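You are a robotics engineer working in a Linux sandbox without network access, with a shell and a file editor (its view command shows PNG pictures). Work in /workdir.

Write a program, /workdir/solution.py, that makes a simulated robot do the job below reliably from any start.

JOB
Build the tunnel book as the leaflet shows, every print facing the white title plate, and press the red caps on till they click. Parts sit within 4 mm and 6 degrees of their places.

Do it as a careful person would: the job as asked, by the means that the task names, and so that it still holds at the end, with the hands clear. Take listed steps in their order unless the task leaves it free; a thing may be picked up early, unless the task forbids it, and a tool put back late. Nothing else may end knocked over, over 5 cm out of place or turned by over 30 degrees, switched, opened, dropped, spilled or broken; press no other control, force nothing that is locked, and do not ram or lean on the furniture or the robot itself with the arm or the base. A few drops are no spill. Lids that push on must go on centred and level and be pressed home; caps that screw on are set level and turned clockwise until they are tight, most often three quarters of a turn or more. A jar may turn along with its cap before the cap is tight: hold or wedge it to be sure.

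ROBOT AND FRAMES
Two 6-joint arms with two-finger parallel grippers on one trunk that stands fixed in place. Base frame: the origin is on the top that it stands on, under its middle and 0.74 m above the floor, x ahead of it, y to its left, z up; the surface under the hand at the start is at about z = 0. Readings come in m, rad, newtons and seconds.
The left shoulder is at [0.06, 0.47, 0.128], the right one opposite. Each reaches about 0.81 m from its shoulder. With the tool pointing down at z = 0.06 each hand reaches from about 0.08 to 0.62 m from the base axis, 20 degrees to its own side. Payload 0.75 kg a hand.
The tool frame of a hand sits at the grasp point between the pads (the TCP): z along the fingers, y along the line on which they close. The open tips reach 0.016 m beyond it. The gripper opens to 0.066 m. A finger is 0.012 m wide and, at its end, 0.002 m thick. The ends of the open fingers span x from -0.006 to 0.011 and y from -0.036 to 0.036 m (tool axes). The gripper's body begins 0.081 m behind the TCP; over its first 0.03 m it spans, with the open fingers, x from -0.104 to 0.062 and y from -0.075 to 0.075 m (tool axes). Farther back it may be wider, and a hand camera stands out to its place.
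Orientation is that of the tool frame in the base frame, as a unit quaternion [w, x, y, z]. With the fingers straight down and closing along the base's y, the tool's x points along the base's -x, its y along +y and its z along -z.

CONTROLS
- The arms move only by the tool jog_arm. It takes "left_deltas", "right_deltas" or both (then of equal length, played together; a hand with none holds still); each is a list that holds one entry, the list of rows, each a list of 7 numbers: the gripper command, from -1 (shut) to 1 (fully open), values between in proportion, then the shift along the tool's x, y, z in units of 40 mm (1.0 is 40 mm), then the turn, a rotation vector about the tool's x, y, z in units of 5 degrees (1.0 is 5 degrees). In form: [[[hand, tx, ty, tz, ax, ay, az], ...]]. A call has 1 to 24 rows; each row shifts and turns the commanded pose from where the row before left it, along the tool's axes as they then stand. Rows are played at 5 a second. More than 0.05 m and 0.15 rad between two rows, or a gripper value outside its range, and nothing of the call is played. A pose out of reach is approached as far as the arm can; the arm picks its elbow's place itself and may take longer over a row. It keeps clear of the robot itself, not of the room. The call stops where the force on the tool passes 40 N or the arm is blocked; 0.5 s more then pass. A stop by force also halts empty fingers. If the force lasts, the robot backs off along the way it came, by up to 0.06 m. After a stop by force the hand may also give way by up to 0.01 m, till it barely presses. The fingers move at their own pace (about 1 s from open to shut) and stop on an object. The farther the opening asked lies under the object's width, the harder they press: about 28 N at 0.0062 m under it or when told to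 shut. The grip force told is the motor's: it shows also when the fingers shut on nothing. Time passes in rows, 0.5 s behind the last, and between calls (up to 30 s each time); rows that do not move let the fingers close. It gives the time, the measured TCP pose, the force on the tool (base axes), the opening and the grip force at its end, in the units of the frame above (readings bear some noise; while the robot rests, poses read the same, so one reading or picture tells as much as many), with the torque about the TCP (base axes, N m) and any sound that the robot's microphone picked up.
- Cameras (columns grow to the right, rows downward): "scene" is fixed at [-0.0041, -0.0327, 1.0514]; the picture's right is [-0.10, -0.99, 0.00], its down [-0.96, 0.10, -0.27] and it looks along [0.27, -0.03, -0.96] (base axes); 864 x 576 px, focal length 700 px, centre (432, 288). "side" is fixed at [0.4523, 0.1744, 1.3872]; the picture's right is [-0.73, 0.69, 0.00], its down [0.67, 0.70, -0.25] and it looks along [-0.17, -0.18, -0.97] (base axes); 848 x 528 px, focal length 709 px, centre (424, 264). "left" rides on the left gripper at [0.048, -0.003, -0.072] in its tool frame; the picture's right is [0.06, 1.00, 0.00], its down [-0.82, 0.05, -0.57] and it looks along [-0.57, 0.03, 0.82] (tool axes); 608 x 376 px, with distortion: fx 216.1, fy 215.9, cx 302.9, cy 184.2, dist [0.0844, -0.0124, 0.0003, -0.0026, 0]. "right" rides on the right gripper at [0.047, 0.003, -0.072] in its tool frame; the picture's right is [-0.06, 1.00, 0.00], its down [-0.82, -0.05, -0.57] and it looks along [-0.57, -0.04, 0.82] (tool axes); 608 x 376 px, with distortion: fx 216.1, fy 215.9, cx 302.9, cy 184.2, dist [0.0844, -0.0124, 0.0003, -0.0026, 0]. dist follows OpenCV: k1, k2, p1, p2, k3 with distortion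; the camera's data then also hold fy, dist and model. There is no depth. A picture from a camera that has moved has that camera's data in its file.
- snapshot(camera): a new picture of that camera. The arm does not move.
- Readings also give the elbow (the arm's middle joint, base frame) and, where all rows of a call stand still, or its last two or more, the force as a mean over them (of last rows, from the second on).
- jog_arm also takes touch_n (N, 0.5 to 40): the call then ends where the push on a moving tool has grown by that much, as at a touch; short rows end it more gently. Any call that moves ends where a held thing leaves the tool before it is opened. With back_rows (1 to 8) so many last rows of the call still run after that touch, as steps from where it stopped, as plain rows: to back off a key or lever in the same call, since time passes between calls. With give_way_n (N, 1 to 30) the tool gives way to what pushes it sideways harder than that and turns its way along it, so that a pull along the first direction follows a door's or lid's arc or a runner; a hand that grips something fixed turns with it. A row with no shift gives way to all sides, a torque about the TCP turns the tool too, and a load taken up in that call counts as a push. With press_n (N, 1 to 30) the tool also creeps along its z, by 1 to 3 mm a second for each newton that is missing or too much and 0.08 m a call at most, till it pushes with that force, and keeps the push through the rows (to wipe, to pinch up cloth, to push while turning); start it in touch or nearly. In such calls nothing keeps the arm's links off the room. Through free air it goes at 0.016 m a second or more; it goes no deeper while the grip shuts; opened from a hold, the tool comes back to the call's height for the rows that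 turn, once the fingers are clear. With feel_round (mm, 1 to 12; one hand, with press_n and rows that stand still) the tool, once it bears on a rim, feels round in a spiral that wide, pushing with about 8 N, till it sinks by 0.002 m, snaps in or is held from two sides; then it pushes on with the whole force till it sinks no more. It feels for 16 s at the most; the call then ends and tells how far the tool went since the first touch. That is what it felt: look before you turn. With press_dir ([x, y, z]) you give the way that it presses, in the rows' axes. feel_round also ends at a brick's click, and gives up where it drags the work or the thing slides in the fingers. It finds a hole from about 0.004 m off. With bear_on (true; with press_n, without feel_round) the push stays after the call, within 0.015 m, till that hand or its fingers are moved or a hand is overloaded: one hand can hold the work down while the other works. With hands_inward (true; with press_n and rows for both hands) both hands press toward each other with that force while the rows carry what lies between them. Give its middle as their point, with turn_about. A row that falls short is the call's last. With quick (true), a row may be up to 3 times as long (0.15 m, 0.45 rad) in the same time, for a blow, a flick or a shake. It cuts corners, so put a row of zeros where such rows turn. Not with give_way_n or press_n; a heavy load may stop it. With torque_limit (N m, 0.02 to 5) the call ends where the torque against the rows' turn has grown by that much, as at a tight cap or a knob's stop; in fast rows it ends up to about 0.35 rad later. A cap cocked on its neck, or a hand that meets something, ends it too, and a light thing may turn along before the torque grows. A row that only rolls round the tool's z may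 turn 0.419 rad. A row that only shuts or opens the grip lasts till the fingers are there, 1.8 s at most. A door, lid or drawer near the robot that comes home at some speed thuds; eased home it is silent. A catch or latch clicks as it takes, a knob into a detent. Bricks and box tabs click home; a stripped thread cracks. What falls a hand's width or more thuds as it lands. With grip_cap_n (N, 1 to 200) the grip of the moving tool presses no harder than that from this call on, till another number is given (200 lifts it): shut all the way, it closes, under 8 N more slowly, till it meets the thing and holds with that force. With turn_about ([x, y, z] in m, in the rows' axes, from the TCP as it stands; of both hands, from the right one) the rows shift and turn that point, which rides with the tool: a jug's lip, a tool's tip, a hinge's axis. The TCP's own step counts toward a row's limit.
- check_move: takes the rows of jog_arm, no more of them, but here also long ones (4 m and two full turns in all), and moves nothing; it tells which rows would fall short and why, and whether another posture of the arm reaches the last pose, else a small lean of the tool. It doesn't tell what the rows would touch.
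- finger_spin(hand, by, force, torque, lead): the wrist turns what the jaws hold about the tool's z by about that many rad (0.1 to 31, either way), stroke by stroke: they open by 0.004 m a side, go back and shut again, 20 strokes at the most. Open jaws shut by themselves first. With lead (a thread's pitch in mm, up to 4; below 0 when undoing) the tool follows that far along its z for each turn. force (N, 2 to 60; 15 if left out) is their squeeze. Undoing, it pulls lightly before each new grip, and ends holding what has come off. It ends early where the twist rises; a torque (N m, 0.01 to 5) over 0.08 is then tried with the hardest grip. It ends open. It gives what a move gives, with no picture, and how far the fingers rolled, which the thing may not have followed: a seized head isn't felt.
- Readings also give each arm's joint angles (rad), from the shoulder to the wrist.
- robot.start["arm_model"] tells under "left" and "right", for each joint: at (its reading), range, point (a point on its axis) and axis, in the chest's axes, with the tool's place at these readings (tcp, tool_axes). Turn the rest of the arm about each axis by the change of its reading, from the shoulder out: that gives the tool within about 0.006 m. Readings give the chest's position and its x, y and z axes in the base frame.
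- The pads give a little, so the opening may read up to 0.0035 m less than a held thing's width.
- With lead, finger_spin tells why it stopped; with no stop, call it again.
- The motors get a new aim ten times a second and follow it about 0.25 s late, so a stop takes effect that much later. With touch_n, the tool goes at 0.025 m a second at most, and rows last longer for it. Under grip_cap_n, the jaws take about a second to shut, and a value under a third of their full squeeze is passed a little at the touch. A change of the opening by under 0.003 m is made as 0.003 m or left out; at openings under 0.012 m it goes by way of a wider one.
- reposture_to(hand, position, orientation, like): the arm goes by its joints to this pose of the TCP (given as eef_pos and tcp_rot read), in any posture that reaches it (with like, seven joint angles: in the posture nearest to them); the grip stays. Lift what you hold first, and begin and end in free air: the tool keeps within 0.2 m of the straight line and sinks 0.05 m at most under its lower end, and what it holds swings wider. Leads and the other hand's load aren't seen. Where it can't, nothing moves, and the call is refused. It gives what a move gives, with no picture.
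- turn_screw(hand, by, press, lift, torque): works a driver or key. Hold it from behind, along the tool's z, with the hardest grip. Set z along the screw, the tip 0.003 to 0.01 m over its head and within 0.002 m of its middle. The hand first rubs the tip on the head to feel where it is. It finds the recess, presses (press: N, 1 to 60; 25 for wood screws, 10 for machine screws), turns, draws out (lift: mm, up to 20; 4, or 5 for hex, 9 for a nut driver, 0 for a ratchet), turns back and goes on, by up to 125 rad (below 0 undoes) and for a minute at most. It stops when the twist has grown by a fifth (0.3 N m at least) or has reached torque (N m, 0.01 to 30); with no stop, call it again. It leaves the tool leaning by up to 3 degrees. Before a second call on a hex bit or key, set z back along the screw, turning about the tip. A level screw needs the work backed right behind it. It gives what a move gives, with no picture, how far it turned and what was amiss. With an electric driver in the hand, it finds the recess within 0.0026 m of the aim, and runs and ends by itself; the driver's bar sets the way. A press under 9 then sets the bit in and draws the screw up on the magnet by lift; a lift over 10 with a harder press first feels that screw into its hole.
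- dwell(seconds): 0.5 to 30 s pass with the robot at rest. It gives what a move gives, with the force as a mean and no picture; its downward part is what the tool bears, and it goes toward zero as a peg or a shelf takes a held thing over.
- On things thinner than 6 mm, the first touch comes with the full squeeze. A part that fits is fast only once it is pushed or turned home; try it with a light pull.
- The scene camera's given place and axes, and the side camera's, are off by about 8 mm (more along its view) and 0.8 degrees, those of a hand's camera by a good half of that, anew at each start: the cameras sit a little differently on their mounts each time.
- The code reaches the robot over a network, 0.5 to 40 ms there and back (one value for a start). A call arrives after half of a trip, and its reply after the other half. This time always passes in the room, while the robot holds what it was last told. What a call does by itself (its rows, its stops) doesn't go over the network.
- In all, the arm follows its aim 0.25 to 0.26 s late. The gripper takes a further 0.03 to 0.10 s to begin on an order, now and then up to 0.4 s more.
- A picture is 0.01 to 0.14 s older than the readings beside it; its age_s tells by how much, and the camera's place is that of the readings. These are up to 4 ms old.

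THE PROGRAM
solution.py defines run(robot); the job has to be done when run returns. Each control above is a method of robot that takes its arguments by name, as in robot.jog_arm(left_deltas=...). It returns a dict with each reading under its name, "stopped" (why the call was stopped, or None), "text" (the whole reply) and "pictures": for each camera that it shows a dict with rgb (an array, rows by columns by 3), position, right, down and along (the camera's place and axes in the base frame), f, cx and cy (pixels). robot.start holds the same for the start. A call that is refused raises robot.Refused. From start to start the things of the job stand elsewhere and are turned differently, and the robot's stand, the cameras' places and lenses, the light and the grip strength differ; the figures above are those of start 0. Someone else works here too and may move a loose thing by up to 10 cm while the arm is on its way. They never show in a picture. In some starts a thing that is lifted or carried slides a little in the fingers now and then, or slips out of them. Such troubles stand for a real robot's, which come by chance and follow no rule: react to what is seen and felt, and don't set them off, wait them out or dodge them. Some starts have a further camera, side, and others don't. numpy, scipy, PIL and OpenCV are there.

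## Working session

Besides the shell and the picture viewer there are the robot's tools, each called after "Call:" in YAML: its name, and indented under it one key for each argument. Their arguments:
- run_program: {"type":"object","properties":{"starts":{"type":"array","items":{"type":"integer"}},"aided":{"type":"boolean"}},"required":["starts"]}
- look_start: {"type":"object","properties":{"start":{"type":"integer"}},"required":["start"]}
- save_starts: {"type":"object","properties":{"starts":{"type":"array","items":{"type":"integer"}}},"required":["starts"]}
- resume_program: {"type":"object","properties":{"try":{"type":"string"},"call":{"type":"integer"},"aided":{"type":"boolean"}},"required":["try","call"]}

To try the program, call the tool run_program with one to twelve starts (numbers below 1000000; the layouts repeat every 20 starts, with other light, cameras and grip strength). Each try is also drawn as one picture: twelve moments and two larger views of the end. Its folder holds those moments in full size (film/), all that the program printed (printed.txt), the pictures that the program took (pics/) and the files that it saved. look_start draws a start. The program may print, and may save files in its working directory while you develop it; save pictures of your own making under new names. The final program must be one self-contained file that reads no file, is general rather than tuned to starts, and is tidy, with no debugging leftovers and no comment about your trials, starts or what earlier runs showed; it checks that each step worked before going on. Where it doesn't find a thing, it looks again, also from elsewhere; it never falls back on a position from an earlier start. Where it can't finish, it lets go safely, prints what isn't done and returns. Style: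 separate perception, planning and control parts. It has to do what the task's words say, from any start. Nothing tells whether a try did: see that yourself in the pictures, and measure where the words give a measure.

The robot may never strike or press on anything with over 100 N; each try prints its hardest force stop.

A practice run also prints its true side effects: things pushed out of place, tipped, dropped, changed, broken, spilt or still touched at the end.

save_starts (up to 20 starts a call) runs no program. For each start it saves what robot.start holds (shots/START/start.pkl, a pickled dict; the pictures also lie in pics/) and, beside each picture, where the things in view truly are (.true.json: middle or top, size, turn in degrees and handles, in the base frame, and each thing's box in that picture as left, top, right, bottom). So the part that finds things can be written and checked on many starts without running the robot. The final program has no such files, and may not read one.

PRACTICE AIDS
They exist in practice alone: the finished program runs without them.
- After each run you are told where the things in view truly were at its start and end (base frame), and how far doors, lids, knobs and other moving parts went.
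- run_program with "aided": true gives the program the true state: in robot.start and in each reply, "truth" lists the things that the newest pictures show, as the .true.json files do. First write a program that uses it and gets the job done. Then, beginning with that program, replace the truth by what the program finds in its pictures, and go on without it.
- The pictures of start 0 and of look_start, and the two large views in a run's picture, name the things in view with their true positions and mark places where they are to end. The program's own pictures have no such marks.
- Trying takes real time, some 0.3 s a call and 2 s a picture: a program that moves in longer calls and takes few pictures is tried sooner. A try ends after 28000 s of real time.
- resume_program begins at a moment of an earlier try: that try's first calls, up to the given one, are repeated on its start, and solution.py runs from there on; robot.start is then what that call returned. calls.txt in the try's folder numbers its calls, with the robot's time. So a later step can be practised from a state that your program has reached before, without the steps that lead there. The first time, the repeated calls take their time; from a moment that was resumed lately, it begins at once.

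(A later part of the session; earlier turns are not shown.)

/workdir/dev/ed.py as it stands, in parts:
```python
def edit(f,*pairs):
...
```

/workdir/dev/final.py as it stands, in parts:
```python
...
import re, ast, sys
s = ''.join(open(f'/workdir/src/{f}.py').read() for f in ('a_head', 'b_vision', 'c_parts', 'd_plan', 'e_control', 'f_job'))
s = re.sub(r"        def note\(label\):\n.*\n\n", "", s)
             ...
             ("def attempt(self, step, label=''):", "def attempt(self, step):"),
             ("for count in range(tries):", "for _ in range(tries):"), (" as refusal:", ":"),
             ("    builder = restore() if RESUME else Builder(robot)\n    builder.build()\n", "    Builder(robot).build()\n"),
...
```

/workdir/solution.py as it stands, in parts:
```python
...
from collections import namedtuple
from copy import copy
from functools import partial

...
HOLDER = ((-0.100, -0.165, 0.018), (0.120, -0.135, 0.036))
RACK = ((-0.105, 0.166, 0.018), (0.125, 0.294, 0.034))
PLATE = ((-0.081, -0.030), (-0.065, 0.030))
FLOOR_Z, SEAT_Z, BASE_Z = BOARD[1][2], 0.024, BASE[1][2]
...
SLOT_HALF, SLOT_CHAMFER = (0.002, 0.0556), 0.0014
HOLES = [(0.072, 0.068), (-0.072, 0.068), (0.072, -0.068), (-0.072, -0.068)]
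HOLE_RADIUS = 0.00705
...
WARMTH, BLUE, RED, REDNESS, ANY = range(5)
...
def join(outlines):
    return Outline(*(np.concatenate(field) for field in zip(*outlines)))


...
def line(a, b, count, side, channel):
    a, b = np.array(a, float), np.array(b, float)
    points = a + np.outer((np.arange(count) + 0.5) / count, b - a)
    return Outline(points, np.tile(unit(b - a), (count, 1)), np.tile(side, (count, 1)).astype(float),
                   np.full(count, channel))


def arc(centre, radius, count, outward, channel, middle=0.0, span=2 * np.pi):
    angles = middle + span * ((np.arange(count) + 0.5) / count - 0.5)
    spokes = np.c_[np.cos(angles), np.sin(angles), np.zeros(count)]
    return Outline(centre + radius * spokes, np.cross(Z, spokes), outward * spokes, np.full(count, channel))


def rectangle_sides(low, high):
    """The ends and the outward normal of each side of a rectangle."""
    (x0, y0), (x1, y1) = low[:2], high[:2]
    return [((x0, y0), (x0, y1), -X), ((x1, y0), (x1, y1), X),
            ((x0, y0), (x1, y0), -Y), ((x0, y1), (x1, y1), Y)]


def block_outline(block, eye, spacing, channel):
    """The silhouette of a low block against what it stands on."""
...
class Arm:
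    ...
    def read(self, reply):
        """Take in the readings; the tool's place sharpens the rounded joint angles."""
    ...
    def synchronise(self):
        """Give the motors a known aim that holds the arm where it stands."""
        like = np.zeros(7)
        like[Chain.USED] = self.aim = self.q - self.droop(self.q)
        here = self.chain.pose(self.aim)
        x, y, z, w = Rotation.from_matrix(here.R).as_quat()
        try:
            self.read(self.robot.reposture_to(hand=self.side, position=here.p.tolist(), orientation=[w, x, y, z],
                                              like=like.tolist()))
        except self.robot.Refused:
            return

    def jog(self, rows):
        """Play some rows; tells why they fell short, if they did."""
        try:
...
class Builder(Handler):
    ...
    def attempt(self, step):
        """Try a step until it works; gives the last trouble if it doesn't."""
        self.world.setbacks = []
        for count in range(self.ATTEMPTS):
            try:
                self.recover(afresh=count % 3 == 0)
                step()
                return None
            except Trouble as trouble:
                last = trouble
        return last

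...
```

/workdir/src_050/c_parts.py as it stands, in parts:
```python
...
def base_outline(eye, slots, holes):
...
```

```bash
cd /workdir && cat src/b_vision.py
```

```text
# ======================================================================================
# Perception: pictures, outlines, and the fit of one to the other
# ======================================================================================

WARMTH, BLUE, RED, REDNESS, ANY = range(5)
Outline = namedtuple("Outline", "points tangents sides channels")
Outline.__doc__ = "Points on edges, with the side on which the named colour channel is higher."
Box = namedtuple("Box", "pose half")


def join(outlines):
    return Outline(*(np.concatenate(field) for field in zip(*outlines)))


def placed(outline, pose):
    return Outline(pose(outline.points), outline.tangents @ pose.R.T, outline.sides @ pose.R.T,
                   outline.channels)


def line(a, b, count, side, channel):
    a, b = np.array(a, float), np.array(b, float)
    points = a + np.outer((np.arange(count) + 0.5) / count, b - a)
    return Outline(points, np.tile(unit(b - a), (count, 1)), np.tile(side, (count, 1)).astype(float),
                   np.full(count, channel))


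def arc(centre, radius, count, outward, channel, middle=0.0, span=2 * np.pi):
    angles = middle + span * ((np.arange(count) + 0.5) / count - 0.5)
    spokes = np.c_[np.cos(angles), np.sin(angles), np.zeros(count)]
    return Outline(centre + radius * spokes, np.cross(Z, spokes), outward * spokes, np.full(count, channel))


def rectangle_sides(low, high):
    """The ends and the outward normal of each side of a rectangle."""
    (x0, y0), (x1, y1) = low[:2], high[:2]
    return [((x0, y0), (x0, y1), -X), ((x1, y0), (x1, y1), X),
            ((x0, y0), (x1, y0), -Y), ((x0, y1), (x1, y1), Y)]


def block_outline(block, eye, spacing, channel):
    """The silhouette of a low block against what it stands on."""
    lines = []
    for a, b, normal in rectangle_sides(*block):
        z = block[0][2] if (eye[:2] - a) @ normal[:2] > 0 else block[1][2]
        count = max(4, int(np.linalg.norm(np.subtract(b, a)) / spacing))
        lines.append(line((*a, z), (*b, z), count, -normal, channel))
    return join(lines)


def cylinder_sides(radius, z0, z1, eye, count, channel):
    """The two silhouette lines of a cylinder about the z axis."""
    bearing = np.arctan2(eye[1], eye[0])
    spread = np.arccos(min(1.0, radius / max(np.hypot(eye[0], eye[1]), 1e-9)))
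    spokes = [np.array([np.cos(a), np.sin(a), 0]) for a in (bearing - spread, bearing + spread)]
    return join([line(radius * s + Z * z0, radius * s + Z * z1, count, -s, channel) for s in spokes])


def silhouette(solid, eye, count, channel):
    """The outline of a convex solid, given by points on it."""
    middle = solid.mean(0)
    ahead = unit(middle - eye)
    right = unit(np.cross(ahead, np.eye(3)[np.abs(ahead).argmin()]))
    rays = solid - eye
    flat = rays @ np.c_[right, np.cross(ahead, right)] / (rays @ ahead)[:, None]
    ring = cv2.convexHull(flat.astype(np.float32), returnPoints=False)[:, 0]
    ring = np.r_[ring, ring[0]]
    lengths = np.r_[0, np.cumsum(np.linalg.norm(np.diff(flat[ring], axis=0), axis=1))]
    marks = (np.arange(count) + 0.5) / count * lengths[-1]
    k = np.searchsorted(lengths, marks) - 1
    a, b = solid[ring[k]], solid[ring[k + 1]]
    points = a + (b - a) * ((marks - lengths[k]) / np.diff(lengths)[k])[:, None]
    return Outline(points, unit(b - a), middle - points, np.full(count, channel))


def revolved(profile):
    """Points on a solid of revolution about the z axis, given by radii and heights."""
    return np.concatenate([arc(Z * height, radius, 40, 1, ANY).points for radius, height in profile])


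def corners(low, high):
    return np.stack(np.meshgrid(*zip(low, high), indexing="ij"), -1).reshape(-1, 3)


def box_between(low, high):
    return Box(Pose(np.add(low, high) / 2), np.subtract(high, low) / 2)


def moved(pose, box):
    return Box(pose @ box.pose, box.half)


def entry(eye, rays, box):
    """At which multiple of each ray from the eye a box is entered; infinity for those that miss it."""
    origin, rays = (eye - box.pose.p) @ box.pose.R, rays @ box.pose.R
    rays = np.where(np.abs(rays) < 1e-9, 1e-9, rays)
    t0, t1 = (-box.half - origin) / rays, (box.half - origin) / rays
    enter, leave = np.minimum(t0, t1).max(-1), np.maximum(t0, t1).min(-1)
    return np.where((enter < leave) & (enter > 0), enter, np.inf)


def hidden(eye, points, boxes):
    """Which points lie behind a box. A box doesn't hide what lies on or in itself."""
    result = np.zeros(len(points), bool)
    for box in boxes:
        result |= (entry(eye, points - eye, box) < 1) & (gaps(points, [box]) > 0.002)
    return result


def gaps(points, boxes):
    """About how far each point lies outside the nearest box."""
    return np.min([(np.abs((points - pose.p) @ pose.R) - half).max(-1) for pose, half in boxes], 0)


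class View:
    """A picture with the pose of its camera."""

    def __init__(self, picture, pose):
        self.pose = pose
        self.rgb = np.asarray(picture["rgb"])
        self.focal = np.array([picture["f"], picture.get("fy", picture["f"])])
        self.centre = np.array([picture["cx"], picture["cy"]])
        self.lens = np.array(picture.get("dist", np.zeros(5)), float)
        self.smooth = cv2.GaussianBlur(self.rgb.astype(np.float32), (0, 0), 0.8)
        self.range = np.zeros(self.rgb.shape[:2], np.float32)
        self.range[4:-4, 4:-4] = 10.0

    def project(self, points):
        local = (np.asarray(points, float) - self.pose.p) @ self.pose.R
        depth = np.maximum(local[..., 2], 1e-3)
        x, y = local[..., 0] / depth, local[..., 1] / depth
        k1, k2, p1, p2, k3 = self.lens
        r2 = np.minimum(x * x + y * y, 4.0)
        gain = 1 + r2 * (k1 + r2 * (k2 + r2 * k3))
        bent = np.stack([x * gain + 2 * p1 * x * y + p2 * (r2 + 2 * x * x),
                         y * gain + p1 * (r2 + 2 * y * y) + 2 * p2 * x * y], -1)
        return bent * self.focal + self.centre

    def rays(self, pixels):
        pixels = np.asarray(pixels, float)
        matrix = np.array([[self.focal[0], 0, self.centre[0]], [0, self.focal[1], self.centre[1]], [0, 0, 1]])
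        flat = cv2.undistortPointsIter(pixels.reshape(-1, 1, 2), matrix, self.lens, None, None, (3, 30, 1e-6))
        flat = flat.reshape(pixels.shape)
        return unit(np.concatenate([flat, np.ones(flat.shape[:-1] + (1,))], -1) @ self.pose.R.T)

    def on_level(self, pixels, z):
        rays = self.rays(pixels)
        return self.pose.p + rays * ((z - self.pose.p[2]) / np.minimum(rays[..., 2], -1e-3))[..., None]

    @staticmethod
    def sample(image, pixels, interpolation=cv2.INTER_LINEAR):
        """The image's values at an array of pixels of any shape."""
        count = pixels.size // 2
        grid = np.resize(np.clip(pixels, -100, 2000).astype(np.float32), (count // 256 + 1, 256, 2))
        values = cv2.remap(image, grid, None, interpolation).reshape(-1, *image.shape[2:])
        return values[:count].reshape(pixels.shape[:-1] + image.shape[2:])

    def colours(self, points):
        return self.sample(self.smooth, self.project(points))

    def depths(self, points):
        return (points - self.pose.p) @ self.pose.R[:, 2]

    def shows(self, points, pixels):
        depths = self.depths(points)
        return (depths > 0.02) & (depths < self.sample(self.range, pixels, cv2.INTER_NEAREST))

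    def sees(self, points, boxes=()):
        return self.shows(points, self.project(points)) & ~hidden(self.pose.p, points, boxes)

    def blank_out(self, solids, margin):
        """Leave out what lies behind these convex sets of points."""
        cover = np.full_like(self.range, 10.0)
        for depth, k in sorted(((float(self.depths(solid).min()), k) for k, solid in enumerate(solids)), reverse=True):
            hull = cv2.convexHull(np.clip(self.project(solids[k]), -3000, 3000).astype(np.int32))
            cv2.fillConvexPoly(cover, hull, depth)
            cv2.polylines(cover, [hull], True, depth, 2 * margin)
        self.range = np.minimum(self.range, cover)

    def normals(self, outline):
        """Where an outline's points fall in the picture, and the normals to their high side."""
        pixels = self.project(outline.points)
        along = unit(self.project(outline.points + 1e-4 * outline.tangents) - pixels)
        normals = along[..., ::-1] * (-1, 1)
        side = ((self.project(outline.points + 1e-4 * outline.sides) - pixels) * normals).sum(-1)
        return pixels, normals * np.where(side < 0, -1, 1)[..., None]

    @staticmethod
    def strength(change, channels):
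        """How well a change of colour across an edge suits the edge's channel."""
        red, green, blue = np.moveaxis(change, -1, 0)
        contrast = np.sqrt((red ** 2 + green ** 2 + blue ** 2) / 3 + (red - blue) ** 2 + (red - green) ** 2)
        return np.choose(channels, [red - blue, blue, red, red - green + 0.5 * np.abs(green), contrast])

    def support(self, outline, shifts, rotations, width, toll=0.0):
        """How well the picture bears out an outline at each of many poses, up to 1; each point that shows pays a toll."""
        points, tangents, sides = (np.einsum("nij,pj->npi", rotations, field) for field in outline[:3])
        points = points + shifts[:, None]
        pixels, normals = self.normals(Outline(points, tangents, sides, None))
        change = self.sample(self.smooth, pixels + width * normals) - self.sample(self.smooth, pixels - width * normals)
        strength = self.strength(change, outline.channels)
        return ((strength / (np.abs(strength) + 25) - toll) * self.shows(points, pixels)).mean(1)

    def edge_profiles(self, outline, reach):
        """The strength of the expected edge across each outline point, at half-pixel steps."""
        pixels, normals = self.normals(outline)
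        offsets = np.arange(-reach - 1, reach + 1.01, 0.5)
        across = pixels[:, None] + offsets[None, :, None] * normals[:, None]
        along = np.c_[-normals[:, 1], normals[:, 0]][:, None]
        colours = np.mean([self.sample(self.smooth, across + s * along, cv2.INTER_CUBIC) for s in (-0.8, 0, 0.8)], 0)
        return pixels, normals, offsets[1:-1], self.strength(colours[:, 2:] - colours[:, :-2], outline.channels[:, None])

    def match(self, outline, reach, boxes=()):
        """The outline points that have an edge within reach: points, edge pixels, normals, number tried."""
        shown = self.sees(outline.points, boxes)
        outline = Outline(*(field[shown] for field in outline))
        if not shown.any():
            return outline.points, np.zeros((0, 2)), np.zeros((0, 2)), 0
        pixels, normals, offsets, strength = self.edge_profiles(outline, reach)
        before, here, after = strength[:, :-2], strength[:, 1:-1], strength[:, 2:]
        peaks = np.where((here >= before) & (here > after), here, 0)
        rows = np.arange(len(peaks))
        best = np.argmax(peaks * np.exp(-0.5 * (offsets[1:-1] / reach) ** 2), 1)
        a, b, c = before[rows, best], here[rows, best], after[rows, best]
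        shift = offsets[1:-1][best] + 0.25 * (a - c) / np.minimum(a - 2 * b + c, -1e-6)
        found = peaks[rows, best] > 3.0
        return outline.points[found], (pixels + shift[:, None] * normals)[found], normals[found], len(rows)

    def misfit(self, points, edges, normals, pivot):
        """How far the edges lie from the points (px), and how a nudge of the points moves them."""
        pixels = self.project(points)
        slope = np.stack([((self.project(points + 1e-5 * axis) - pixels) * normals).sum(1) / 1e-5
                          for axis in np.eye(3)], 1)
        return ((edges - pixels) * normals).sum(1), np.c_[slope, np.cross(points - pivot, slope)]


Fit = namedtuple("Fit", "pose information agreeing tried")
EDGE_NOISE = 0.6


def edge_equations(misses, slopes, reach):
    weights = 1 / (1 + (misses / (0.22 * reach)) ** 2) / EDGE_NOISE ** 2
    return slopes.T @ (slopes * weights[:, None]), slopes.T @ (weights * misses)


def fit_camera(view, outline_from, boxes, prior, reaches):
    """Move a view's camera so that a known outline lies on the picture's edges."""
    start = view.pose
    for reach in reaches:
        points, edges, normals, tried = view.match(outline_from(view.pose.p), reach, boxes)
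        for _ in range(3):
            misses, slopes = view.misfit(points, edges, normals, view.pose.p)
            information, pull = edge_equations(misses, -slopes, reach)
            view.pose = view.pose.nudged(np.linalg.solve(information + prior, pull + prior @ view.pose.step_to(start)))
    return Fit(view.pose, information, int((np.abs(misses) < 0.8).sum()), tried)


def fit_thing(views, outline_from, start, boxes, prior, reaches, pivot=None):
    """Move a thing so that its outline lies on the edges of one or more pictures.

    The prior tells how far the thing may shift and turn about the pivot, a point of the kit frame.
    """
    first = pose = Pose(start.p if pivot is None else pivot)
    thing = first.inverse() @ start
    for reach in reaches:
        matches = [view.match(placed(outline_from((pose @ thing).inverse()(view.pose.p)), pose @ thing), reach, boxes)
                   for view in views]
        own = [pose.inverse()(match[0]) for match in matches]
        for _ in range(3):
            terms = [view.misfit(pose(points), match[1], match[2], pose.p)
                     for view, points, match in zip(views, own, matches)]
            misses, slopes = (np.concatenate(field) for field in zip(*terms))
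            information, pull = edge_equations(misses, slopes, reach)
            pose = pose.nudged(np.linalg.solve(information + prior, pull + prior @ pose.step_to(first)))
    return Fit(pose @ thing, information, int((np.abs(misses) < 0.8).sum()), sum(match[3] for match in matches))


def search_thing(views, outline_from, start, frame, steps, count=3, width=1.5):
    """The best of many poses of a thing, each a step of shifts along and turns about a frame's axes."""
    turns = Rotation.from_rotvec(steps[:, 3:] @ frame.R.T).as_matrix()
    shifts, rotations = frame.p + steps[:, :3] @ frame.R.T + turns @ (start.p - frame.p), turns @ start.R
    scores = np.zeros(len(steps))
    for view in views:
        outline = outline_from(start.inverse()(view.pose.p))
        for part in np.array_split(np.arange(len(steps)), len(steps) // 2000 + 1):
            scores[part] += view.support(outline, shifts[part], rotations[part], width)
    return [Pose(shifts[k], rotations[k]) for k in np.argsort(-scores)[:count]]


def climb(scores, start, spreads):
    """The best pose near a start, with its score; it's sought in ever smaller random steps along and about its own axes."""
    pose, chance = start, np.random.default_rng(0)
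    for scale in 0.83 ** np.arange(16):
        steps = np.r_[np.zeros((1, 6)), chance.normal(size=(250, 6)) * spreads * scale]
        shifts, rotations = pose(steps[:, :3]), pose.R @ Rotation.from_rotvec(steps[:, 3:]).as_matrix()
        values = scores(shifts, rotations, scale)
        pose = Pose(shifts[values.argmax()], rotations[values.argmax()])
    return values.max(), pose


def sweep(reaches, paces):
    """A grid of steps that go so far either way in each of the six coordinates."""
    axes = [np.arange(-count, count + 1) * pace for pace, count in zip(paces, np.round(np.divide(reaches, paces)))]
    return np.stack(np.meshgrid(*axes, indexing="ij"), -1).reshape(-1, 6)


def level_sweep(reach, pace):
    return sweep((reach, reach, 0, 0, 0, 0), [pace] * 6)


def scatter(spreads, count):
    """Random steps with these spreads in the six coordinates."""
    return np.random.default_rng(0).normal(size=(count, 6)) * spreads


def trust(shifts, turns, axes=np.eye(3)):
    """The information matrix of a pose known to within these shifts and turns along the given axes."""
    frame = np.kron(np.eye(2), axes)
    return frame @ np.diag(1 / np.r_[np.broadcast_to(shifts, 3), np.broadcast_to(turns, 3)] ** 2) @ frame.T


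# --------------------------------------------------------------------------------------
# The kit's fixtures, and the calibration of an arm against them
# --------------------------------------------------------------------------------------

def fixture_outline(eye, slots=(), holes=HOLES):
    """The edges of base, holder, rack and board as seen from a place, with the empty slots and holes."""
    parts = [block_outline(HOLDER, eye, 0.015, WARMTH), block_outline(RACK, eye, 0.015, WARMTH)]
    parts += [arc(np.r_[hole, BASE_Z], HOLE_RADIUS, 14, 1, WARMTH) for hole in holes]
    parts += [line((*a, BASE_Z), (*b, BASE_Z), 5, -normal, BLUE) for a, b, normal in rectangle_sides(*PLATE)]
    parts += [line((*a, FLOOR_Z), (*b, FLOOR_Z), 30, normal, ANY) for a, b, normal in rectangle_sides(*BOARD)]
    for rim, top in zip(rectangle_sides(*FENCE), rectangle_sides(*BASE)):
        slopes = [((a - eye[:2]) @ normal[:2]) / (eye[2] - z) for (a, _, normal), z in ((rim, FENCE[1][2]), (top, BASE_Z))]
        (a, b, normal), z = (rim, FLOOR_Z) if slopes[0] < 0 else (rim, FENCE[1][2]) if slopes[0] > slopes[1] else (top, BASE_Z)
        parts.append(line((*a, z), (*b, z), 14, -normal, WARMTH))
    for x in slots:
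        for s in (-1, 1):
            lip = np.array([x + s * SLOT_HALF[0], 0, BASE_Z - SLOT_CHAMFER])
            parts.append(line(lip - 0.052 * Y, lip + 0.052 * Y, 8, s * X, WARMTH))
    return join(parts)


def search_kit(view):
    """Where the kit stands in the frame of a view that looks down on it, to a few millimetres."""
    cell, size = 0.003, 360
    axis = (np.arange(size) - size // 2) * cell
    middle = view.on_level(view.centre, 0.033)
    grid = np.stack(np.broadcast_arrays(middle[0] + axis[:, None], middle[1] + axis[None], 0.033), -1)
    pixels = view.project(grid)
    colours = view.sample(view.smooth, pixels)
    shown = cv2.erode(view.shows(grid, pixels).astype(np.uint8), np.ones((5, 5), np.uint8))
    warmth = cv2.GaussianBlur((colours[..., 0] - colours[..., 2]) / (colours.sum(-1) + 60), (0, 0), 1.3)
    slope = np.stack(np.gradient(warmth), -1) * shown[..., None]
    slope = (slope / (np.linalg.norm(slope, axis=-1, keepdims=True) + 0.012)).astype(np.float32)
    outline = join([block_outline(block, Z, 0.004, WARMTH) for block in (FENCE, HOLDER, RACK)]
                   + [arc(np.r_[hole, 0], HOLE_RADIUS, 14, 1, WARMTH) for hole in HOLES])
    half, best = 120, (-1.0, None)
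    for yaw in np.radians(np.arange(-24, 24.1, 2)):
        for scale in (0.95, 1.0, 1.05):
            turned = placed(outline, Pose(R=turn(Z * yaw)))
            cells = np.round(turned.points[:, :2] * scale / cell).astype(int) + half
            stencil = np.zeros((2 * half + 1, 2 * half + 1, 2), np.float32)
            stencil[cells[:, 0], cells[:, 1]] = turned.sides[:, :2]
            score = cv2.matchTemplate(slope, stencil, cv2.TM_CCORR)
            i, j = np.unravel_index(score.argmax(), score.shape)
            if score[i, j] > best[0]:
                best = score[i, j], Pose(grid[i + half, j + half] * (1, 1, 0), turn(Z * yaw))
    return best[1]


class Calibration:
    """Where an arm's tool and camera truly are in the kit frame, given its motors' readings.

    The unknowns are the kit's place and turn, the joints' offsets, the sag of shoulder and
    elbow, and the error of the camera's mount.
    """

    KIT, OFFSETS, SAG, MOUNT = slice(0, 6), slice(6, 12), slice(12, 14), slice(14, 20)
    SPREAD = np.r_[0.04, 0.04, 0.002, 0.002, 0.002, 0.05, 0.001, [0.03] * 5, 0.004, 0.004, [0.006] * 3, [0.008] * 3]
    UNMODELLED = np.diag(np.r_[[0.0003] * 3, [0.0015] * 3] ** 2)

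    def __init__(self, chain, mount):
        self.chain, self.mount = chain, mount
        self.restart(Pose())

    def restart(self, kit):
        self.expected = np.zeros(20)
        self.expected[self.KIT] = Pose().step_to(kit)
        self.expected[self.SAG] = -0.002, 0.010
        self.values = self.expected.copy()
        self.covariance = np.diag(self.SPREAD ** 2)
        self.sightings = []

    def bend(self, q, values):
        """How far the links stand from the motors' angles."""
        bend = values[self.OFFSETS].copy()
        bend[1:3] += values[self.SAG] * (np.sin(q[1] + 0.2), np.sin(q[1] + q[2]))
        return bend

    def kit(self):
        return Pose().nudged(self.values[self.KIT])

    def tool(self, q, values=None):
        values = self.values if values is None else values
        return Pose().nudged(values[self.KIT]).inverse() @ self.chain.pose(q + self.bend(q, values))

    def camera(self, q, values=None):
        values = self.values if values is None else values
        return self.tool(q, values) @ self.mount.nudged(values[self.MOUNT])

    def solve(self, tool, seed=None):
        """The motor angles that truly bring the tool to a pose, or None."""
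        target = self.kit() @ tool
        seed = self.chain.usual_posture(target) if seed is None else seed
        links = self.chain.solve(target, seed + self.bend(seed, self.values))
        if links is None:
            return None
        q = links - self.bend(links - self.bend(links, self.values), self.values)
        return q if self.chain.allows(q) else None

    def slopes(self, q):
        camera = self.camera(q)
        return np.stack([camera.step_to(self.camera(q, self.values + 1e-4 * e)) / 1e-4 for e in np.eye(20)], 1)

    def camera_doubt(self, q):
        """The covariance of the camera's predicted pose."""
        slopes = self.slopes(q)
        return slopes @ self.covariance @ slopes.T + self.UNMODELLED

    def add(self, q, fit):
        """Take in a camera pose that was measured against the kit."""
        doubt = np.linalg.inv(fit.information + trust(0.05, 0.2)) + self.UNMODELLED
        self.sightings.append((q, fit.pose, np.linalg.inv(doubt), self.slopes(q)))
        if len(self.sightings) < 8:
            self.sightings = [(q, pose, weight, self.slopes(q)) for q, pose, weight, _ in self.sightings]
        for _ in range(2):
            information = np.diag(1 / self.SPREAD ** 2)
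            pull = information @ (self.expected - self.values)
            for q, pose, weight, slopes in self.sightings:
                miss = self.camera(q).step_to(pose)
                weight = weight / (1 + miss @ weight @ miss / 25) if len(self.sightings) > 4 else weight
                information += slopes.T @ weight @ slopes
                pull += slopes.T @ weight @ miss
            self.covariance = np.linalg.inv(information)
            self.values = self.values + self.covariance @ pull
```

```bash
cd /workdir && cat src/c_parts.py
```

```text
# --------------------------------------------------------------------------------------
# The parts' outlines, each in its own frame
# --------------------------------------------------------------------------------------

PIN = revolved([(PIN_RADIUS, PILLAR_HEIGHT), (PIN_RADIUS, PIN_TOP - 0.003), (PIN_TIP_RADIUS, PIN_TOP)])
CAP = revolved([(CAP_RADIUS, 0)] + [(CAP_RADIUS * np.cos(a), CAP_WALL + (CAP_HEIGHT - CAP_WALL) * np.sin(a))
                                    for a in np.radians([0, 20, 40, 60, 80])])
FLOORS = [box_between(*block) for block in (TABLE, BOARD)]
PLAY_IN_HAND = {"card": (0.0003, 0.002, 0.1, 0.002), "pillar": (0.0006, 0.05, 0.1, 0.01),
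                "rail": (0.0006, 0.02, 0.1, 0.01), "cap": (0.0006, 0.02, 0.05, 0.01)}
PERCHES = {"pillar": [(x, HOLDER_Y, FLOOR_Z) for x in HOLDER_X] + [(*hole, SEAT_Z) for hole in HOLES],
           "cap": [(*hole, CAP_Z + 0.002) for hole in HOLES]}
SOLIDS = {"rail": corners(*BLOCKS["rail"]), "cap": CAP}


def card_outline(eye):
    parts = [silhouette(corners(*BLOCKS["card"]), eye, 70, ANY)]
    if abs(eye[0]) < 0.01:
        ends = [np.array([0, s * CARD_HALF[1], CARD_HEIGHT]) for s in (-1, 1)]
        parts += [line(end - 0.0005 * X, end + 0.0005 * X, 3, Y, ANY) for end in ends]
    return join(parts)


def pillar_outline(eye):
    bearing, distance = np.arctan2(eye[1], eye[0]), np.hypot(eye[0], eye[1])
    parts = [arc(Z * PILLAR_HEIGHT, PILLAR_RADIUS, 24, -1, ANY, bearing, 1.5 * np.pi), silhouette(PIN, eye, 24, WARMTH)]
    if distance > 1.2 * PILLAR_RADIUS:
        parts.append(cylinder_sides(PILLAR_RADIUS, 0, PILLAR_HEIGHT, eye, 36, ANY))
        parts.append(arc(np.zeros(3), PILLAR_RADIUS, 20, -1, ANY, bearing, 2 * np.arccos(PILLAR_RADIUS / distance)))
    return join(parts)


def pin_outline(eye):
    """A pin that stands out of the rail: warmer than the rail and less blue, as is its hole, with a tip that catches the light."""
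    pin = np.maximum(PIN, (-1, -1, PILLAR_HEIGHT + RAIL_HEIGHT - 0.002))
    shade = silhouette(np.r_[pin, revolved([(RAIL_HOLE_RADIUS, PILLAR_HEIGHT + RAIL_HEIGHT)])], eye, 20, BLUE)
    return join([silhouette(pin, eye, 20, WARMTH), shade._replace(sides=-shade.sides),
                 arc(Z * PIN_TOP, PIN_TIP_RADIUS, 16, -1, RED)])


def rail_outline(eye):
    """The silhouette, with more points on the ends, and the holes unless they are seen from the side."""
    parts, face = [silhouette(SOLIDS["rail"], eye, 70, ANY)], RAIL_HEIGHT * (eye[2] > 0)
    for s in (-1, 1):
        hole = np.array([s * RAIL_HOLE_X, 0, face])
        end = np.array([s * RAIL_HALF[0], 0, face if s * eye[0] < RAIL_HALF[0] else RAIL_HEIGHT - face])
        if abs(unit(eye - hole)[2]) > 0.25:
            parts += [arc(hole, RAIL_HOLE_RADIUS, 12, 1, ANY), line(end - 0.013 * Y, end + 0.013 * Y, 6, X, ANY)]
    return join(parts)


def cap_outline(eye):
    parts = [silhouette(CAP, eye, 48, REDNESS)]
    if unit(eye)[2] < -0.35:
        parts.append(arc(np.zeros(3), CAP_BORE, 16, 1, RED))
    return join(parts)


def base_outline(eye, slots, holes):
    parts = [arc(np.r_[hole, BASE_Z], HOLE_RADIUS, 20, 1, WARMTH) for hole in holes]
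    parts += [line((*a, BASE_Z), (*b, BASE_Z), 5, -normal, BLUE) for a, b, normal in rectangle_sides(*PLATE)]
    for x in slots:
        for s in (-1, 1):
            lip = np.array([x + s * SLOT_HALF[0], 0, BASE_Z - SLOT_CHAMFER])
            parts.append(line(lip - 0.052 * Y, lip + 0.052 * Y, 8, s * X, WARMTH))
    return join(parts)


OUTLINES = {"card": card_outline, "pillar": pillar_outline, "rail": rail_outline, "cap": cap_outline}


# --------------------------------------------------------------------------------------
# Finding the parts
# --------------------------------------------------------------------------------------

def merit(fit):
    return fit.agreeing - 0.4 * fit.tried


def backing(views, outline_from, pose):
    """How strong the edges are on which a thing's outline lies; this tells a card's edge from the lines of its print."""
    return sum(view.support(outline_from(pose.inverse()(view.pose.p)), pose.p[None], pose.R[None], 1.5)[0] for view in views)


def convincing(fit, share=0.6):
    return fit.agreeing >= max(15, share * fit.tried)


def board_grey(view, boxes):
    """The colour of the grey board in a view, which tells the light and the camera's cast."""
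    axes = np.linspace(BOARD[0][:2], BOARD[1][:2], 60)[1:-1].T
    points = np.stack(np.meshgrid(*axes, FLOOR_Z), -1).reshape(-1, 3)
    points = points[view.sees(points, boxes) & (gaps(points, boxes) > 0.004)]
    return np.median(view.colours(points), 0) if len(points) > 30 else np.full(3, view.smooth.mean())


def read_prints(view, boxes):
    """For each print, the rack's slot that holds it, and how far the worst colour is from its print."""
    patch = np.array([(-CARD_HALF[0], s * y, z) for s in (-1, 1)
                      for y in np.linspace(0.030, 0.048, 4) for z in np.linspace(0.085, 0.096, 4)])
    seen = np.array([np.median(view.colours(patch + (x, RACK_Y, FLOOR_Z)), 0) for x in RACK_X])
    ratios = np.log(np.maximum(seen, 1))[None] - np.log(board_grey(view, boxes) * list(PRINTS.values()))[:, None]
    ratios -= np.log(np.maximum(seen, 1)).mean() - np.log(board_grey(view, boxes) * list(PRINTS.values())).mean()
    distances = np.linalg.norm(ratios - 0.7 * ratios.mean(-1, keepdims=True), axis=-1)
    prints, slots = linear_sum_assignment(distances ** 2)
    return slots, distances[prints, slots].max()


def coloured(view, kind, boxes):
    """Which pixels of a view have the colour of a kind of part."""
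    grey = board_grey(view, boxes)
    red, green, blue = np.moveaxis(view.smooth * grey.mean() / grey, -1, 0)
    tint, warmth = np.array([red + blue - 2 * green, red - green]) / (red + green + blue + 30)
    low, high = {"pillar": (-1, 0.01), "rail": (0.01, 0.22), "cap": (0.22, 2)}[kind]
    return ((tint > low) & (tint < high) & (warmth > 0.025)).astype(np.uint8)


class Traces:
    """Where some views show the colour of a kind of part, with nothing known to account for it."""

    LOW, HIGH = (-0.3, -0.55, 0.005), (0.26, 0.42, 0.15)

    def __init__(self, kind, known, views=()):
        self.kind, self.known, self.maps = kind, list(known), []
        self.block = box_between(*BLOCKS[kind])
        counts = np.ceil(self.block.half / 0.009).astype(int) + 1
        self.points = np.stack(np.meshgrid(*map(np.linspace, -self.block.half, self.block.half, counts)), -1).reshape(-1, 3)
        self.points *= {"pillar": (0.55, 0.55, 0.85), "rail": (0.97, 0.85, 0.8), "cap": 0.55}[kind]
        for view, boxes in views:
            self.add(view, boxes)

    def add(self, view, boxes):
        """Take in a view: each pixel speaks for or against the part, as far as the first thing that it shows."""
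        mask = coloured(view, self.kind, boxes)
        size = int(5 * np.median(self.block.half) * view.focal[0] / view.pose.p[2])
        expanse = cv2.morphologyEx(mask, cv2.MORPH_OPEN, np.ones((size, size), np.uint8))
        rays = view.rays(np.moveaxis(np.indices(mask.shape)[::-1, 1::3, 1::3], 0, -1))
        hits = np.stack([np.min([entry(view.pose.p, rays, box) for box in group], 0) for group in (boxes, FLOORS)], -1)
        hits = np.minimum(hits * (rays @ view.pose.R[:, 2:]), 5).astype(np.float32)
        thing, floor = cv2.split(cv2.resize(hits, mask.shape[::-1], interpolation=cv2.INTER_NEAREST))
        away = cv2.distanceTransform(1 - mask, cv2.DIST_L2, 3)
        evidence = np.where(mask, (1 - expanse) * np.where(thing < floor, 0.5, 1), -np.minimum(away / 6, 1)).astype(np.float32)
        view = copy(view)
        view.range = np.minimum(cv2.erode(view.range, np.ones((1, 25), np.uint8)), np.minimum(thing, floor) + 0.003)
        self.maps.append((view, evidence))
        self.strike_out(*self.known)

    def knows(self, pose):
        return any(np.linalg.norm(pose(self.block.pose.p) - other(self.block.pose.p)) < 0.008 for other in self.known)

    def account_for(self, pose):
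        self.known.append(pose)
        self.strike_out(pose)

    def strike_out(self, *poses):
        """Ignore what parts at these poses would explain."""
        for view, evidence in self.maps:
            cover = np.ones_like(evidence)
            for solid in (pose(corners(*np.add(BLOCKS[self.kind], [[-0.003], [0.003]]))) for pose in poses):
                if view.depths(solid).min() > 0.01:
                    cv2.fillConvexPoly(cover, cv2.convexHull(view.project(solid).astype(np.int32)), 0)
            np.minimum(evidence, cover, out=evidence)

    def scores(self, middles, rotations, gravity=5):
        """In how many views the part shows at each of many poses, less those that deny it; low poses count more."""
        points = np.einsum("nij,pj->npi", rotations, self.points) + middles[:, None]
        heights = points[..., 2] - level_under(points)
        total = -gravity * (points[..., 2].max(1) + 10 * np.maximum(0, 0.002 - heights).mean(1))
        for view, evidence in self.maps:
            pixels = view.project(points)
            total += (view.sample(evidence, pixels) * view.shows(points, pixels)).mean(1)
        return total

    def refine(self, pose):
        """The pose near a given one that suits the colours best, with its score."""
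        score, best = climb(lambda middles, rotations, _: self.scores(middles, rotations), pose @ self.block.pose,
                            np.repeat((0.012, 0.2), 3))
        return score, best @ self.block.pose.inverse()

    def sharpen(self, pose):
        """The pose near a given one that suits both the colours and the edges best."""
        back = self.block.pose.inverse()

        def scores(middles, rotations, scale):
            inside = (Pose(middles[0], rotations[0]) @ back).inverse()
            edges = [view.support(placed(OUTLINES[self.kind](inside(view.pose.p)), back), middles, rotations, 1.2 + 2.5 * scale, 0.35)
                     for view, _ in self.maps]
            return sum(edges) + 0.5 * self.scores(middles, rotations, 1)

        return climb(scores, pose @ self.block.pose, (0.008, 0.005, 0.005, 0.4, 0.09, 0.09))[1] @ back

    def find(self):
        """The rough pose that explains most, however the part lies; or None."""
        chance, middles = np.random.default_rng(0), [np.zeros((0, 3))]
        for view, evidence in self.maps:
            pixels = np.argwhere((evidence > 0.5) & (view.range > 0.11))[:, ::-1]
            if len(pixels):
                heights = self.LOW[2] + (self.HIGH[2] - self.LOW[2]) * chance.random(8000) ** 2
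                pixels = chance.choice(pixels, len(heights))
                points = view.on_level(pixels, heights)
                middles.append(points[view.shows(points, pixels)])
        middles = np.concatenate(middles)
        middles = middles[((middles >= self.LOW) & (middles <= self.HIGH)).all(1)]
        if not len(middles):
            return None
        angles = chance.uniform(-1, 1, (len(middles), 2)) ** (1, 3) * (np.pi, np.pi / 2)
        angles[::2, 1] += np.pi / 2 * (self.kind == "pillar")
        rotations = Rotation.from_euler("ZY", angles).as_matrix()
        starts = [Pose(middles[k], rotations[k]) @ self.block.pose.inverse() for k in np.argsort(-self.scores(middles, rotations))[:5]]
        _, pose = max(map(self.refine, starts), key=lambda found: found[0])
        return pose if self.scores(pose([self.block.pose.p]), pose.R[None], 0) > 0.35 else None


def levels_near(place, reach):
    """The heights of table, board and fixtures within reach of a place."""
    return np.unique(level_under(place + reach * corners((-1, -1, 0), (1, 1, 0))))


def rail_rests(middle, along):
    """The ways a rail may rest at a place: flat, or tipped over an edge of the board."""
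    axes = turn(Z * np.arctan2(along[1], along[0]))
    rests = [Pose((*middle[:2], z), axes) for z in levels_near(middle, 0.015)]
    for (a, _, normal) in rectangle_sides(*BOARD):
        hinge, level = Pose((*a, FLOOR_Z)), Pose((*middle[:2], FLOOR_Z), axes)
        beyond = (level(SOLIDS["rail"]) - hinge.p) @ normal
        if beyond.mean() > -0.008 and beyond.min() < 0.005:
            for scale in (0.8, 1.0, 1.25):
                tip = np.arcsin(min(0.7, scale * FLOOR_Z / beyond.max()))
                rests.append(Pose(hinge.p, turn(np.cross(Z, normal) * tip)) @ hinge.inverse() @ level)
    return rests


def round_part(kind, middle, axis):
    """The pose of a pillar or cap with its middle at a place and its top along an axis; its y axis is level."""
    across = unit(np.cross(Z, axis)) if abs(axis[2]) < 0.999 else Y
    return Pose(middle - axis * BLOCKS[kind][1][2] / 2, nearest_rotation(np.c_[np.cross(across, axis), across, axis]))


def resting(kind, place, axis):
    """The pose of a pillar or cap that stands or lies on a place."""
    radius, _, height = BLOCKS[kind][1]
    return round_part(kind, place + Z * (radius if abs(axis[2]) < 0.9 else height / 2), axis)


def see_rail(traces, rough):
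    """The pose of a loose rail in all views at once: resting in a plain way if that fits nearly as well as any other."""
    views, middle = [view for view, _ in traces.maps], traces.block.pose

    def rolled(pose, angle):
        return pose @ middle @ Pose(R=turn(X * np.radians(angle))) @ middle.inverse()

    def best(starts, *prior):
        return max((fit_thing(views, rail_outline, start, (), trust(*prior, start.R), (4, 3, 2, 1.5)) for start in starts), key=merit)

    steps = sweep((0.021, 0.008, 0, 0, 0, 0.08), (0.003, 0.002, 1, 1, 1, 0.02))
    fit = best([start for rest in rail_rests(rough(middle.p), rough.R[:, 0])
                for start in search_thing(views, rail_outline, rest, rest, steps, 2, 2.5)], (0.005, 0.005, 0.002), (0.06, 0.02, 0.1))
    if len(views) > 1 and not (convincing(fit, 0.85) and fit.agreeing > 30 * len(views)):
        leaned = best([rough] + [traces.sharpen(rolled(rough, angle)) for angle in range(0, 180, 30)], 0.005, 0.2)
        fit = leaned if merit(leaned) > merit(fit) + 0.03 * fit.tried else fit
    return fit._replace(pose=rolled(fit.pose, 180 * (fit.pose.R[2, 2] < 0)))


def see_round_part(view, kind, rough, boxes):
    """The pose of a loose pillar or cap in a close view: standing or lying if that fits, else leaning."""
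    centre, outline_from = np.mean(BLOCKS[kind], 0), OUTLINES[kind]
    middle = rough(centre)
    sight = (middle - view.pose.p) / (middle - view.pose.p)[2]

    def best(starts, prior):
        steps = level_sweep(0.004, 0.001) if kind == "cap" else sweep((0.014, 0.014, 0, 0, 0, 0.06), [0.002] * 3 + [0.03] * 3)
        starts = [search_thing([view], outline_from, pose, Pose(pose(centre)), steps, 1, 2.5)[0] for pose in starts]
        return max((fit_thing([view], outline_from, start, boxes, trust(*prior), (4, 3, 2, 1.5), start(centre))
                    for start in starts), key=merit)

    if kind == "cap":
        flat = [heading(azimuth) for azimuth in range(0, 360, 30)]
        slanted = [Z] + [unit(axis + rise * Z) for axis in flat for rise in (-1.2, -0.3, 0.3, 1.2)]
    else:
        slanted = [rough.R[:, 2], -rough.R[:, 2]]
        flat = [unit(axis * (1, 1, 0) + 1e-6 * X) for axis in slanted]
    levels = levels_near(middle, 0.008 if kind == "cap" else 0.02)
    rests = [resting(kind, np.r_[middle[:2], z], axis) for z in levels for axis in [Z, -Z] + flat]
    rests = [rest.shifted(sight * (1, 1, 0) * np.clip((rest(centre) - middle)[2], -0.02, 0.02)) for rest in rests]
    rests += [Pose(place) for place in PERCHES[kind] if np.linalg.norm(place + centre - middle) < 0.025]
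    fit = best(rests, ((0.003, 0.003, 0.0007), (0.01, 0.01, 0.3)))
    if not convincing(fit, 0.66):
        fit = max(fit, best([round_part(kind, middle, axis) for axis in slanted], (0.003, 0.2)), key=merit)
    return fit._replace(pose=round_part(kind, fit.pose(centre), fit.pose.R[:, 2]))


def see_again(view, kind, pose, boxes):
    """The pose of a loose part that ought to lie within a few millimetres of where it was seen."""
    prior = trust((0.003, 0.003, 0.001), (0.01, 0.01, 0.02))
    starts = [pose] + search_thing([view], OUTLINES[kind], pose, Pose(pose.p), level_sweep(0.004, 0.001), 2)
    return max((fit_thing([view], OUTLINES[kind], start, boxes, prior, (4, 3, 2, 1.5)) for start in starts), key=merit)


def squared(held):
    """A pose in the hand, set midway between the pads and parallel to them."""
    across = held.R[:, np.abs(held.R[1]).argmax()]
    return Pose(held.p * (1, 0, 1), turn(np.cross(across * np.sign(across[1]), Y)) @ held.R)


def see_in_hand(views, tool, kind, held, boxes, ground=None):
    """Where a gripped part is: it may have slid along the pads and turned between them, and a round one may rock.

    One camera tells a small part's distance badly. So a cap keeps the distance that it had,
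    unless the part stands on a ground of known height.
    """
    outline_from, pinch, eye, foot = OUTLINES[kind], Pose(tool(Z * 0.008), tool.R), views[0].pose.p, tool(held.p)
    aside, rock, swivel, twist = PLAY_IN_HAND[kind]
    prior = trust((0.003, aside, 0.003), (rock, swivel, twist), tool.R)
    gauge, level = (Z, ground) if ground else (unit(foot - eye), foot @ unit(foot - eye))
    if ground or kind == "cap":
        rise = np.r_[gauge, np.cross(foot - pinch.p, gauge)] / 0.00005
        prior += np.outer(rise, rise)

    def fitted(start):
        if ground or kind == "cap":
            start = start.shifted((start.p - eye) * (level - start.p @ gauge) / ((start.p - eye) @ gauge))
        return fit_thing(views, outline_from, start, boxes, prior, (5, 3, 2, 1.5), pinch.p)

    fits = [fitted(tool @ held), fitted(tool @ squared(held))]
    if kind == "card" and foot[2] > BASE_Z:
        steps = sweep((0, 0.004, 0.009, 0.18, 0, 0), (1, 0.002, 0.001, 0.012, 1, 1)) - (0, 0, 0.007, 0, 0, 0)
        fits += map(fitted, search_thing(views, outline_from, tool @ squared(held), Pose(pinch.p), steps, 4, 2))
        return max(fits, key=lambda fit: merit(fit) + 60 * backing(views, outline_from, fit.pose))
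    for scale, share in ((1, 0.85), (3, 0.7)):
        if convincing(max(fits, key=merit), share):
            break
        steps = scatter((0.002 * scale, 0.0004, 0.002 * scale, rock, 0.4 * swivel * scale, 0), 4000 * scale)
        starts = search_thing(views, outline_from, tool @ squared(held), pinch, steps, 4, 2)
        fits += [fit for fit in map(fitted, starts) if convincing(fit, 0.5 + 0.06 * scale)]
    return max(fits, key=merit)


def see_base(view, slots, holes, boxes):
    """Where the base, which has some play in its fence, stands in a view."""
    prior = trust((0.0012, 0.0012, 0.0004), (0.002, 0.002, 0.006))
    fit = fit_thing([view], lambda eye: base_outline(eye, slots, holes), Pose(), boxes, prior, (4, 3, 2, 1.5))
    return fit.pose if convincing(fit) else Pose()


def see_standing(view, part, outline_from, boxes):
    """Where a part stands in a slot or hole, in which it may lean a little."""
    foot = Pose(part.p + 0.009 * Z)
    prior = trust((0.001, 0.001, 0.002), (0.02, 0.02, 0.01))
    steps = sweep((0, 0, 0, 0.05, 0.05, 0), [0.007] * 6)
    return max((fit_thing([view], outline_from, start, boxes, prior, (3, 2, 1.5), foot.p)
                for start in search_thing([view], outline_from, part, foot, steps, 2)), key=merit)


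def see_pin(view, pillar, outline_from, boxes):
    """How a pillar stands in its hole, chiefly by its pin."""
    foot, steps = Pose(pillar.p), sweep((0, 0, 0, 0.06, 0.06, 0), [0.006] * 6)
    prior = trust((0.0015, 0.0015, 0.0003), (0.02, 0.02, 0.001))
    return max((fit_thing([view], outline_from, start, boxes, prior, (3, 2, 1.5))
                for start in search_thing([view], outline_from, pillar, foot, steps, 3)), key=merit)


def see_hole(view, hole, boxes):
    """The middle of an empty hole in the base's top, which may lie a little off its place."""
    rim = arc(np.zeros(3), HOLE_RADIUS, 30, 1, WARMTH)
    start, = search_thing([view], lambda eye: rim, Pose(hole), Pose(hole), level_sweep(0.003, 0.001), 1)
    fit = fit_thing([view], lambda eye: rim, start, boxes, trust((0.002, 0.002, 0.0002), 0.001), (3, 2, 1.5))
    dbg('  hole', fit.agreeing, fit.tried, (fit.pose.p - hole) * 1e3)
    return fit.pose.p if convincing(fit, 0.45) else hole
```

```bash
cd /workdir && python3 - <<'E'
exec(open('/workdir/dev/ed.py').read())
edit('b_vision',
 ('''def fixture_outline(eye, slots=(), holes=HOLES):
    """The edges of base, holder, rack and board as seen from a place, with the empty slots and holes."""
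    parts = [block_outline(HOLDER, eye, 0.015, WARMTH), block_outline(RACK, eye, 0.015, WARMTH)]
    parts += [arc(np.r_[hole, BASE_Z], HOLE_RADIUS, 14, 1, WARMTH) for hole in holes]
    parts += [line((*a, BASE_Z), (*b, BASE_Z), 5, -normal, BLUE) for a, b, normal in rectangle_sides(*PLATE)]
''','''def base_outline(slots, holes, rim_points):
    """The edges in the base's top: the title plate, and the empty slots and holes."""
    parts = [arc(np.r_[hole, BASE_Z], HOLE_RADIUS, rim_points, 1, WARMTH) for hole in holes]
    parts += [line((*a, BASE_Z), (*b, BASE_Z), 5, -normal, BLUE) for a, b, normal in rectangle_sides(*PLATE)]
    for x in slots:
        for s in (-1, 1):
            lip = np.array([x + s * SLOT_HALF[0], 0, BASE_Z - SLOT_CHAMFER])
            parts.append(line(lip - 0.052 * Y, lip + 0.052 * Y, 8, s * X, WARMTH))
    return join(parts)


def fixture_outline(eye, slots, holes):
    """The edges of base, holder, rack and board as seen from a place, with the empty slots and holes."""
    parts = [base_outline(slots, holes, 14)] + [block_outline(block, eye, 0.015, WARMTH) for block in (HOLDER, RACK)]
'''),
 ('''        parts.append(line((*a, z), (*b, z), 14, -normal, WARMTH))
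    for x in slots:
        for s in (-1, 1):
            lip = np.array([x + s * SLOT_HALF[0], 0, BASE_Z - SLOT_CHAMFER])
            parts.append(line(lip - 0.052 * Y, lip + 0.052 * Y, 8, s * X, WARMTH))
''','''        parts.append(line((*a, z), (*b, z), 14, -normal, WARMTH))
'''))
s=open('src/c_parts.py').read()
a=s.index('def base_outline(eye, slots, holes):'); b=s.index('OUTLINES = {')
s=s[:a]+s[b:]
s=s.replace('lambda eye: base_outline(eye, slots, holes)','lambda eye: base_outline(slots, holes, 20)')
open('src/c_parts.py','w').write(s)
edit('a_head',('from copy import copy\n','from contextlib import suppress\nfrom copy import copy\n'))
edit('e_control',('''        try:
            self.read(self.robot.reposture_to(hand=self.side, position=here.p.tolist(), orientation=[w, x, y, z],
                                              like=like.tolist()))
        except self.robot.Refused as refusal:
            dbg('refused', refusal)
            return
''','''        with suppress(self.robot.Refused):
            self.read(self.robot.reposture_to(hand=self.side, position=here.p.tolist(), orientation=[w, x, y, z],
                                              like=like.tolist()))
'''))
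edit('f_job',('''        """Try a step until it works; gives the last trouble if it doesn't."""''','''        """Try a step until it works; gives the last trouble if it doesn't. A fit that breaks down counts as one."""'''),
 ('''            except Trouble as trouble:
                dbg('TROUBLE', trouble)''','''            except (Trouble, ValueError, cv2.error) as trouble:
                dbg('TROUBLE', trouble, '' if isinstance(trouble, Trouble) else traceback.format_exc())'''))
f=open('dev/final.py').read().replace(''' (" as refusal:", ":"),''','')
open('dev/final.py','w').write(f)
E
python3 dev/final.py && python3 dev/lint.py && awk 'length>126{print FILENAME": "FNR": "length": "$0}' solution.py; python3 -c "import numpy as np; print(issubclass(np.linalg.LinAlgError, ValueError))"
```

```text
2356 lines; longest 137
unused: [('run', 2355)]
undefined: set()
lines 2356 longest 137 over 130: 9
2113 print(f"Stopped: {trouble}. Not done: " + ", ".join(label for label, _ in steps[finished:]))
solution.py: 120: 129:     return np.max([high[2] * ((points > low[:2]) & (points < high[:2])).all(-1) for low, high in (BOARD, BASE, HOLDER, RACK)], 0)
solution.py: 526: 127:         (a, b, normal), z = (rim, FLOOR_Z) if slopes[0] < 0 else (rim, FENCE[1][2]) if slopes[0] > slopes[1] else (top, BASE_Z)
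solution.py: 669: 131:     """A pin that stands out of the rail: warmer than the rail and less blue, as is its hole, with a tip that catches the light."""
solution.py: 767: 127:         evidence = np.where(mask, (1 - expanse) * np.where(thing < floor, 0.5, 1), -np.minimum(away / 6, 1)).astype(np.float32)
solution.py: 811: 134:             edges = [view.support(placed(OUTLINES[self.kind](inside(view.pose.p)), back), middles, rotations, 1.2 + 2.5 * scale, 0.35)
solution.py: 834: 135:         starts = [Pose(middles[k], rotations[k]) @ self.block.pose.inverse() for k in np.argsort(-self.scores(middles, rotations))[:5]]
solution.py: 878: 134:         return max((fit_thing(views, rail_outline, start, (), trust(*prior, start.R), (4, 3, 2, 1.5)) for start in starts), key=merit)
solution.py: 882: 133:                 for start in search_thing(views, rail_outline, rest, rest, steps, 2, 2.5)], (0.005, 0.005, 0.002), (0.06, 0.02, 0.1))
solution.py: 1007: 128:          ((-0.15, -0.03, 0), (0.03, 0.03, 1.1)), ((-0.02, 0.40, 0), (0.13, 0.54, 0.2)), ((-0.02, -0.54, 0), (0.13, -0.40, 0.2))]
solution.py: 1281: 128:             if not hidden(eye, target[None], obstacles)[0] and (part.kind != "pillar" or abs(sight @ part.pose.R[:, 2]) < 0.96):
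solution.py: 1351: 130:         return -1 if q is None else min(0.006, Room(arm.calibration, points, obstacles).clearance(q)) - 0.003 * abs(np.cos(angle))
solution.py: 1377: 133:             bearers = self.world.of_kind("pillar", True) + self.world.of_kind("rail", True) if poses[0].p[2] > RAIL_Z + 0.004 else []
solution.py: 1469: 129:         """Starts and ways for fingertips that push the part, with where its points would get; a slanting way swings it round."""
solution.py: 1476: 127:                 start = np.r_[touched.mean(0)[:2], level] + ((touched @ ahead).min() - touched.mean(0) @ ahead - 0.011) * ahead
solution.py: 1481: 137:                     yield start, (forward * ahead + sideways) * (1 + 0.007 / forward), [points + share * shifts for share in (0, 0.5, 1)]
solution.py: 1833: 127:             if ease(arm, tool, OPEN, self.world.around(arm), 0) > 0.3 and abs(arm.calibration.solve(tool)[5] - arm.q[5]) < 2.8:
solution.py: 1843: 129:         for place, azimuth, lean in (((-0.12, 0.23, 0.19), 180, 0), ((-0.14, 0.25, 0.21), 170, 5), ((-0.13, 0.2, 0.18), 190, 0)):
solution.py: 2039: 127:         """Share the loose parts out among the free seats: for each seat its part's mover, and the transfer if there is one."""
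solution.py: 2149: 134:         part.built = part.snapped or convincing(fit, 0.5) and (np.abs(part.pose.inverse()(fit.pose.p)) < (0.008, 0.0045, 0.004)).all()
solution.py: 2166: 128:         """See the card in the hand and the base below it with both cameras; gives the base's pose as the arm has to take it."""
solution.py: 2270: 127:         """Hover so that the pin near a place shows beside a transfer's part, at an offset in its axes; gives the pin's tip."""
solution.py: 2342: 135:             _, tool = fingertip(arm, np.r_[cap.pose(Z * CAP_WALL)[:2], CAP_Z + CAP_HEIGHT + 0.002], self.world.standing(arm, *bearers))
True
```

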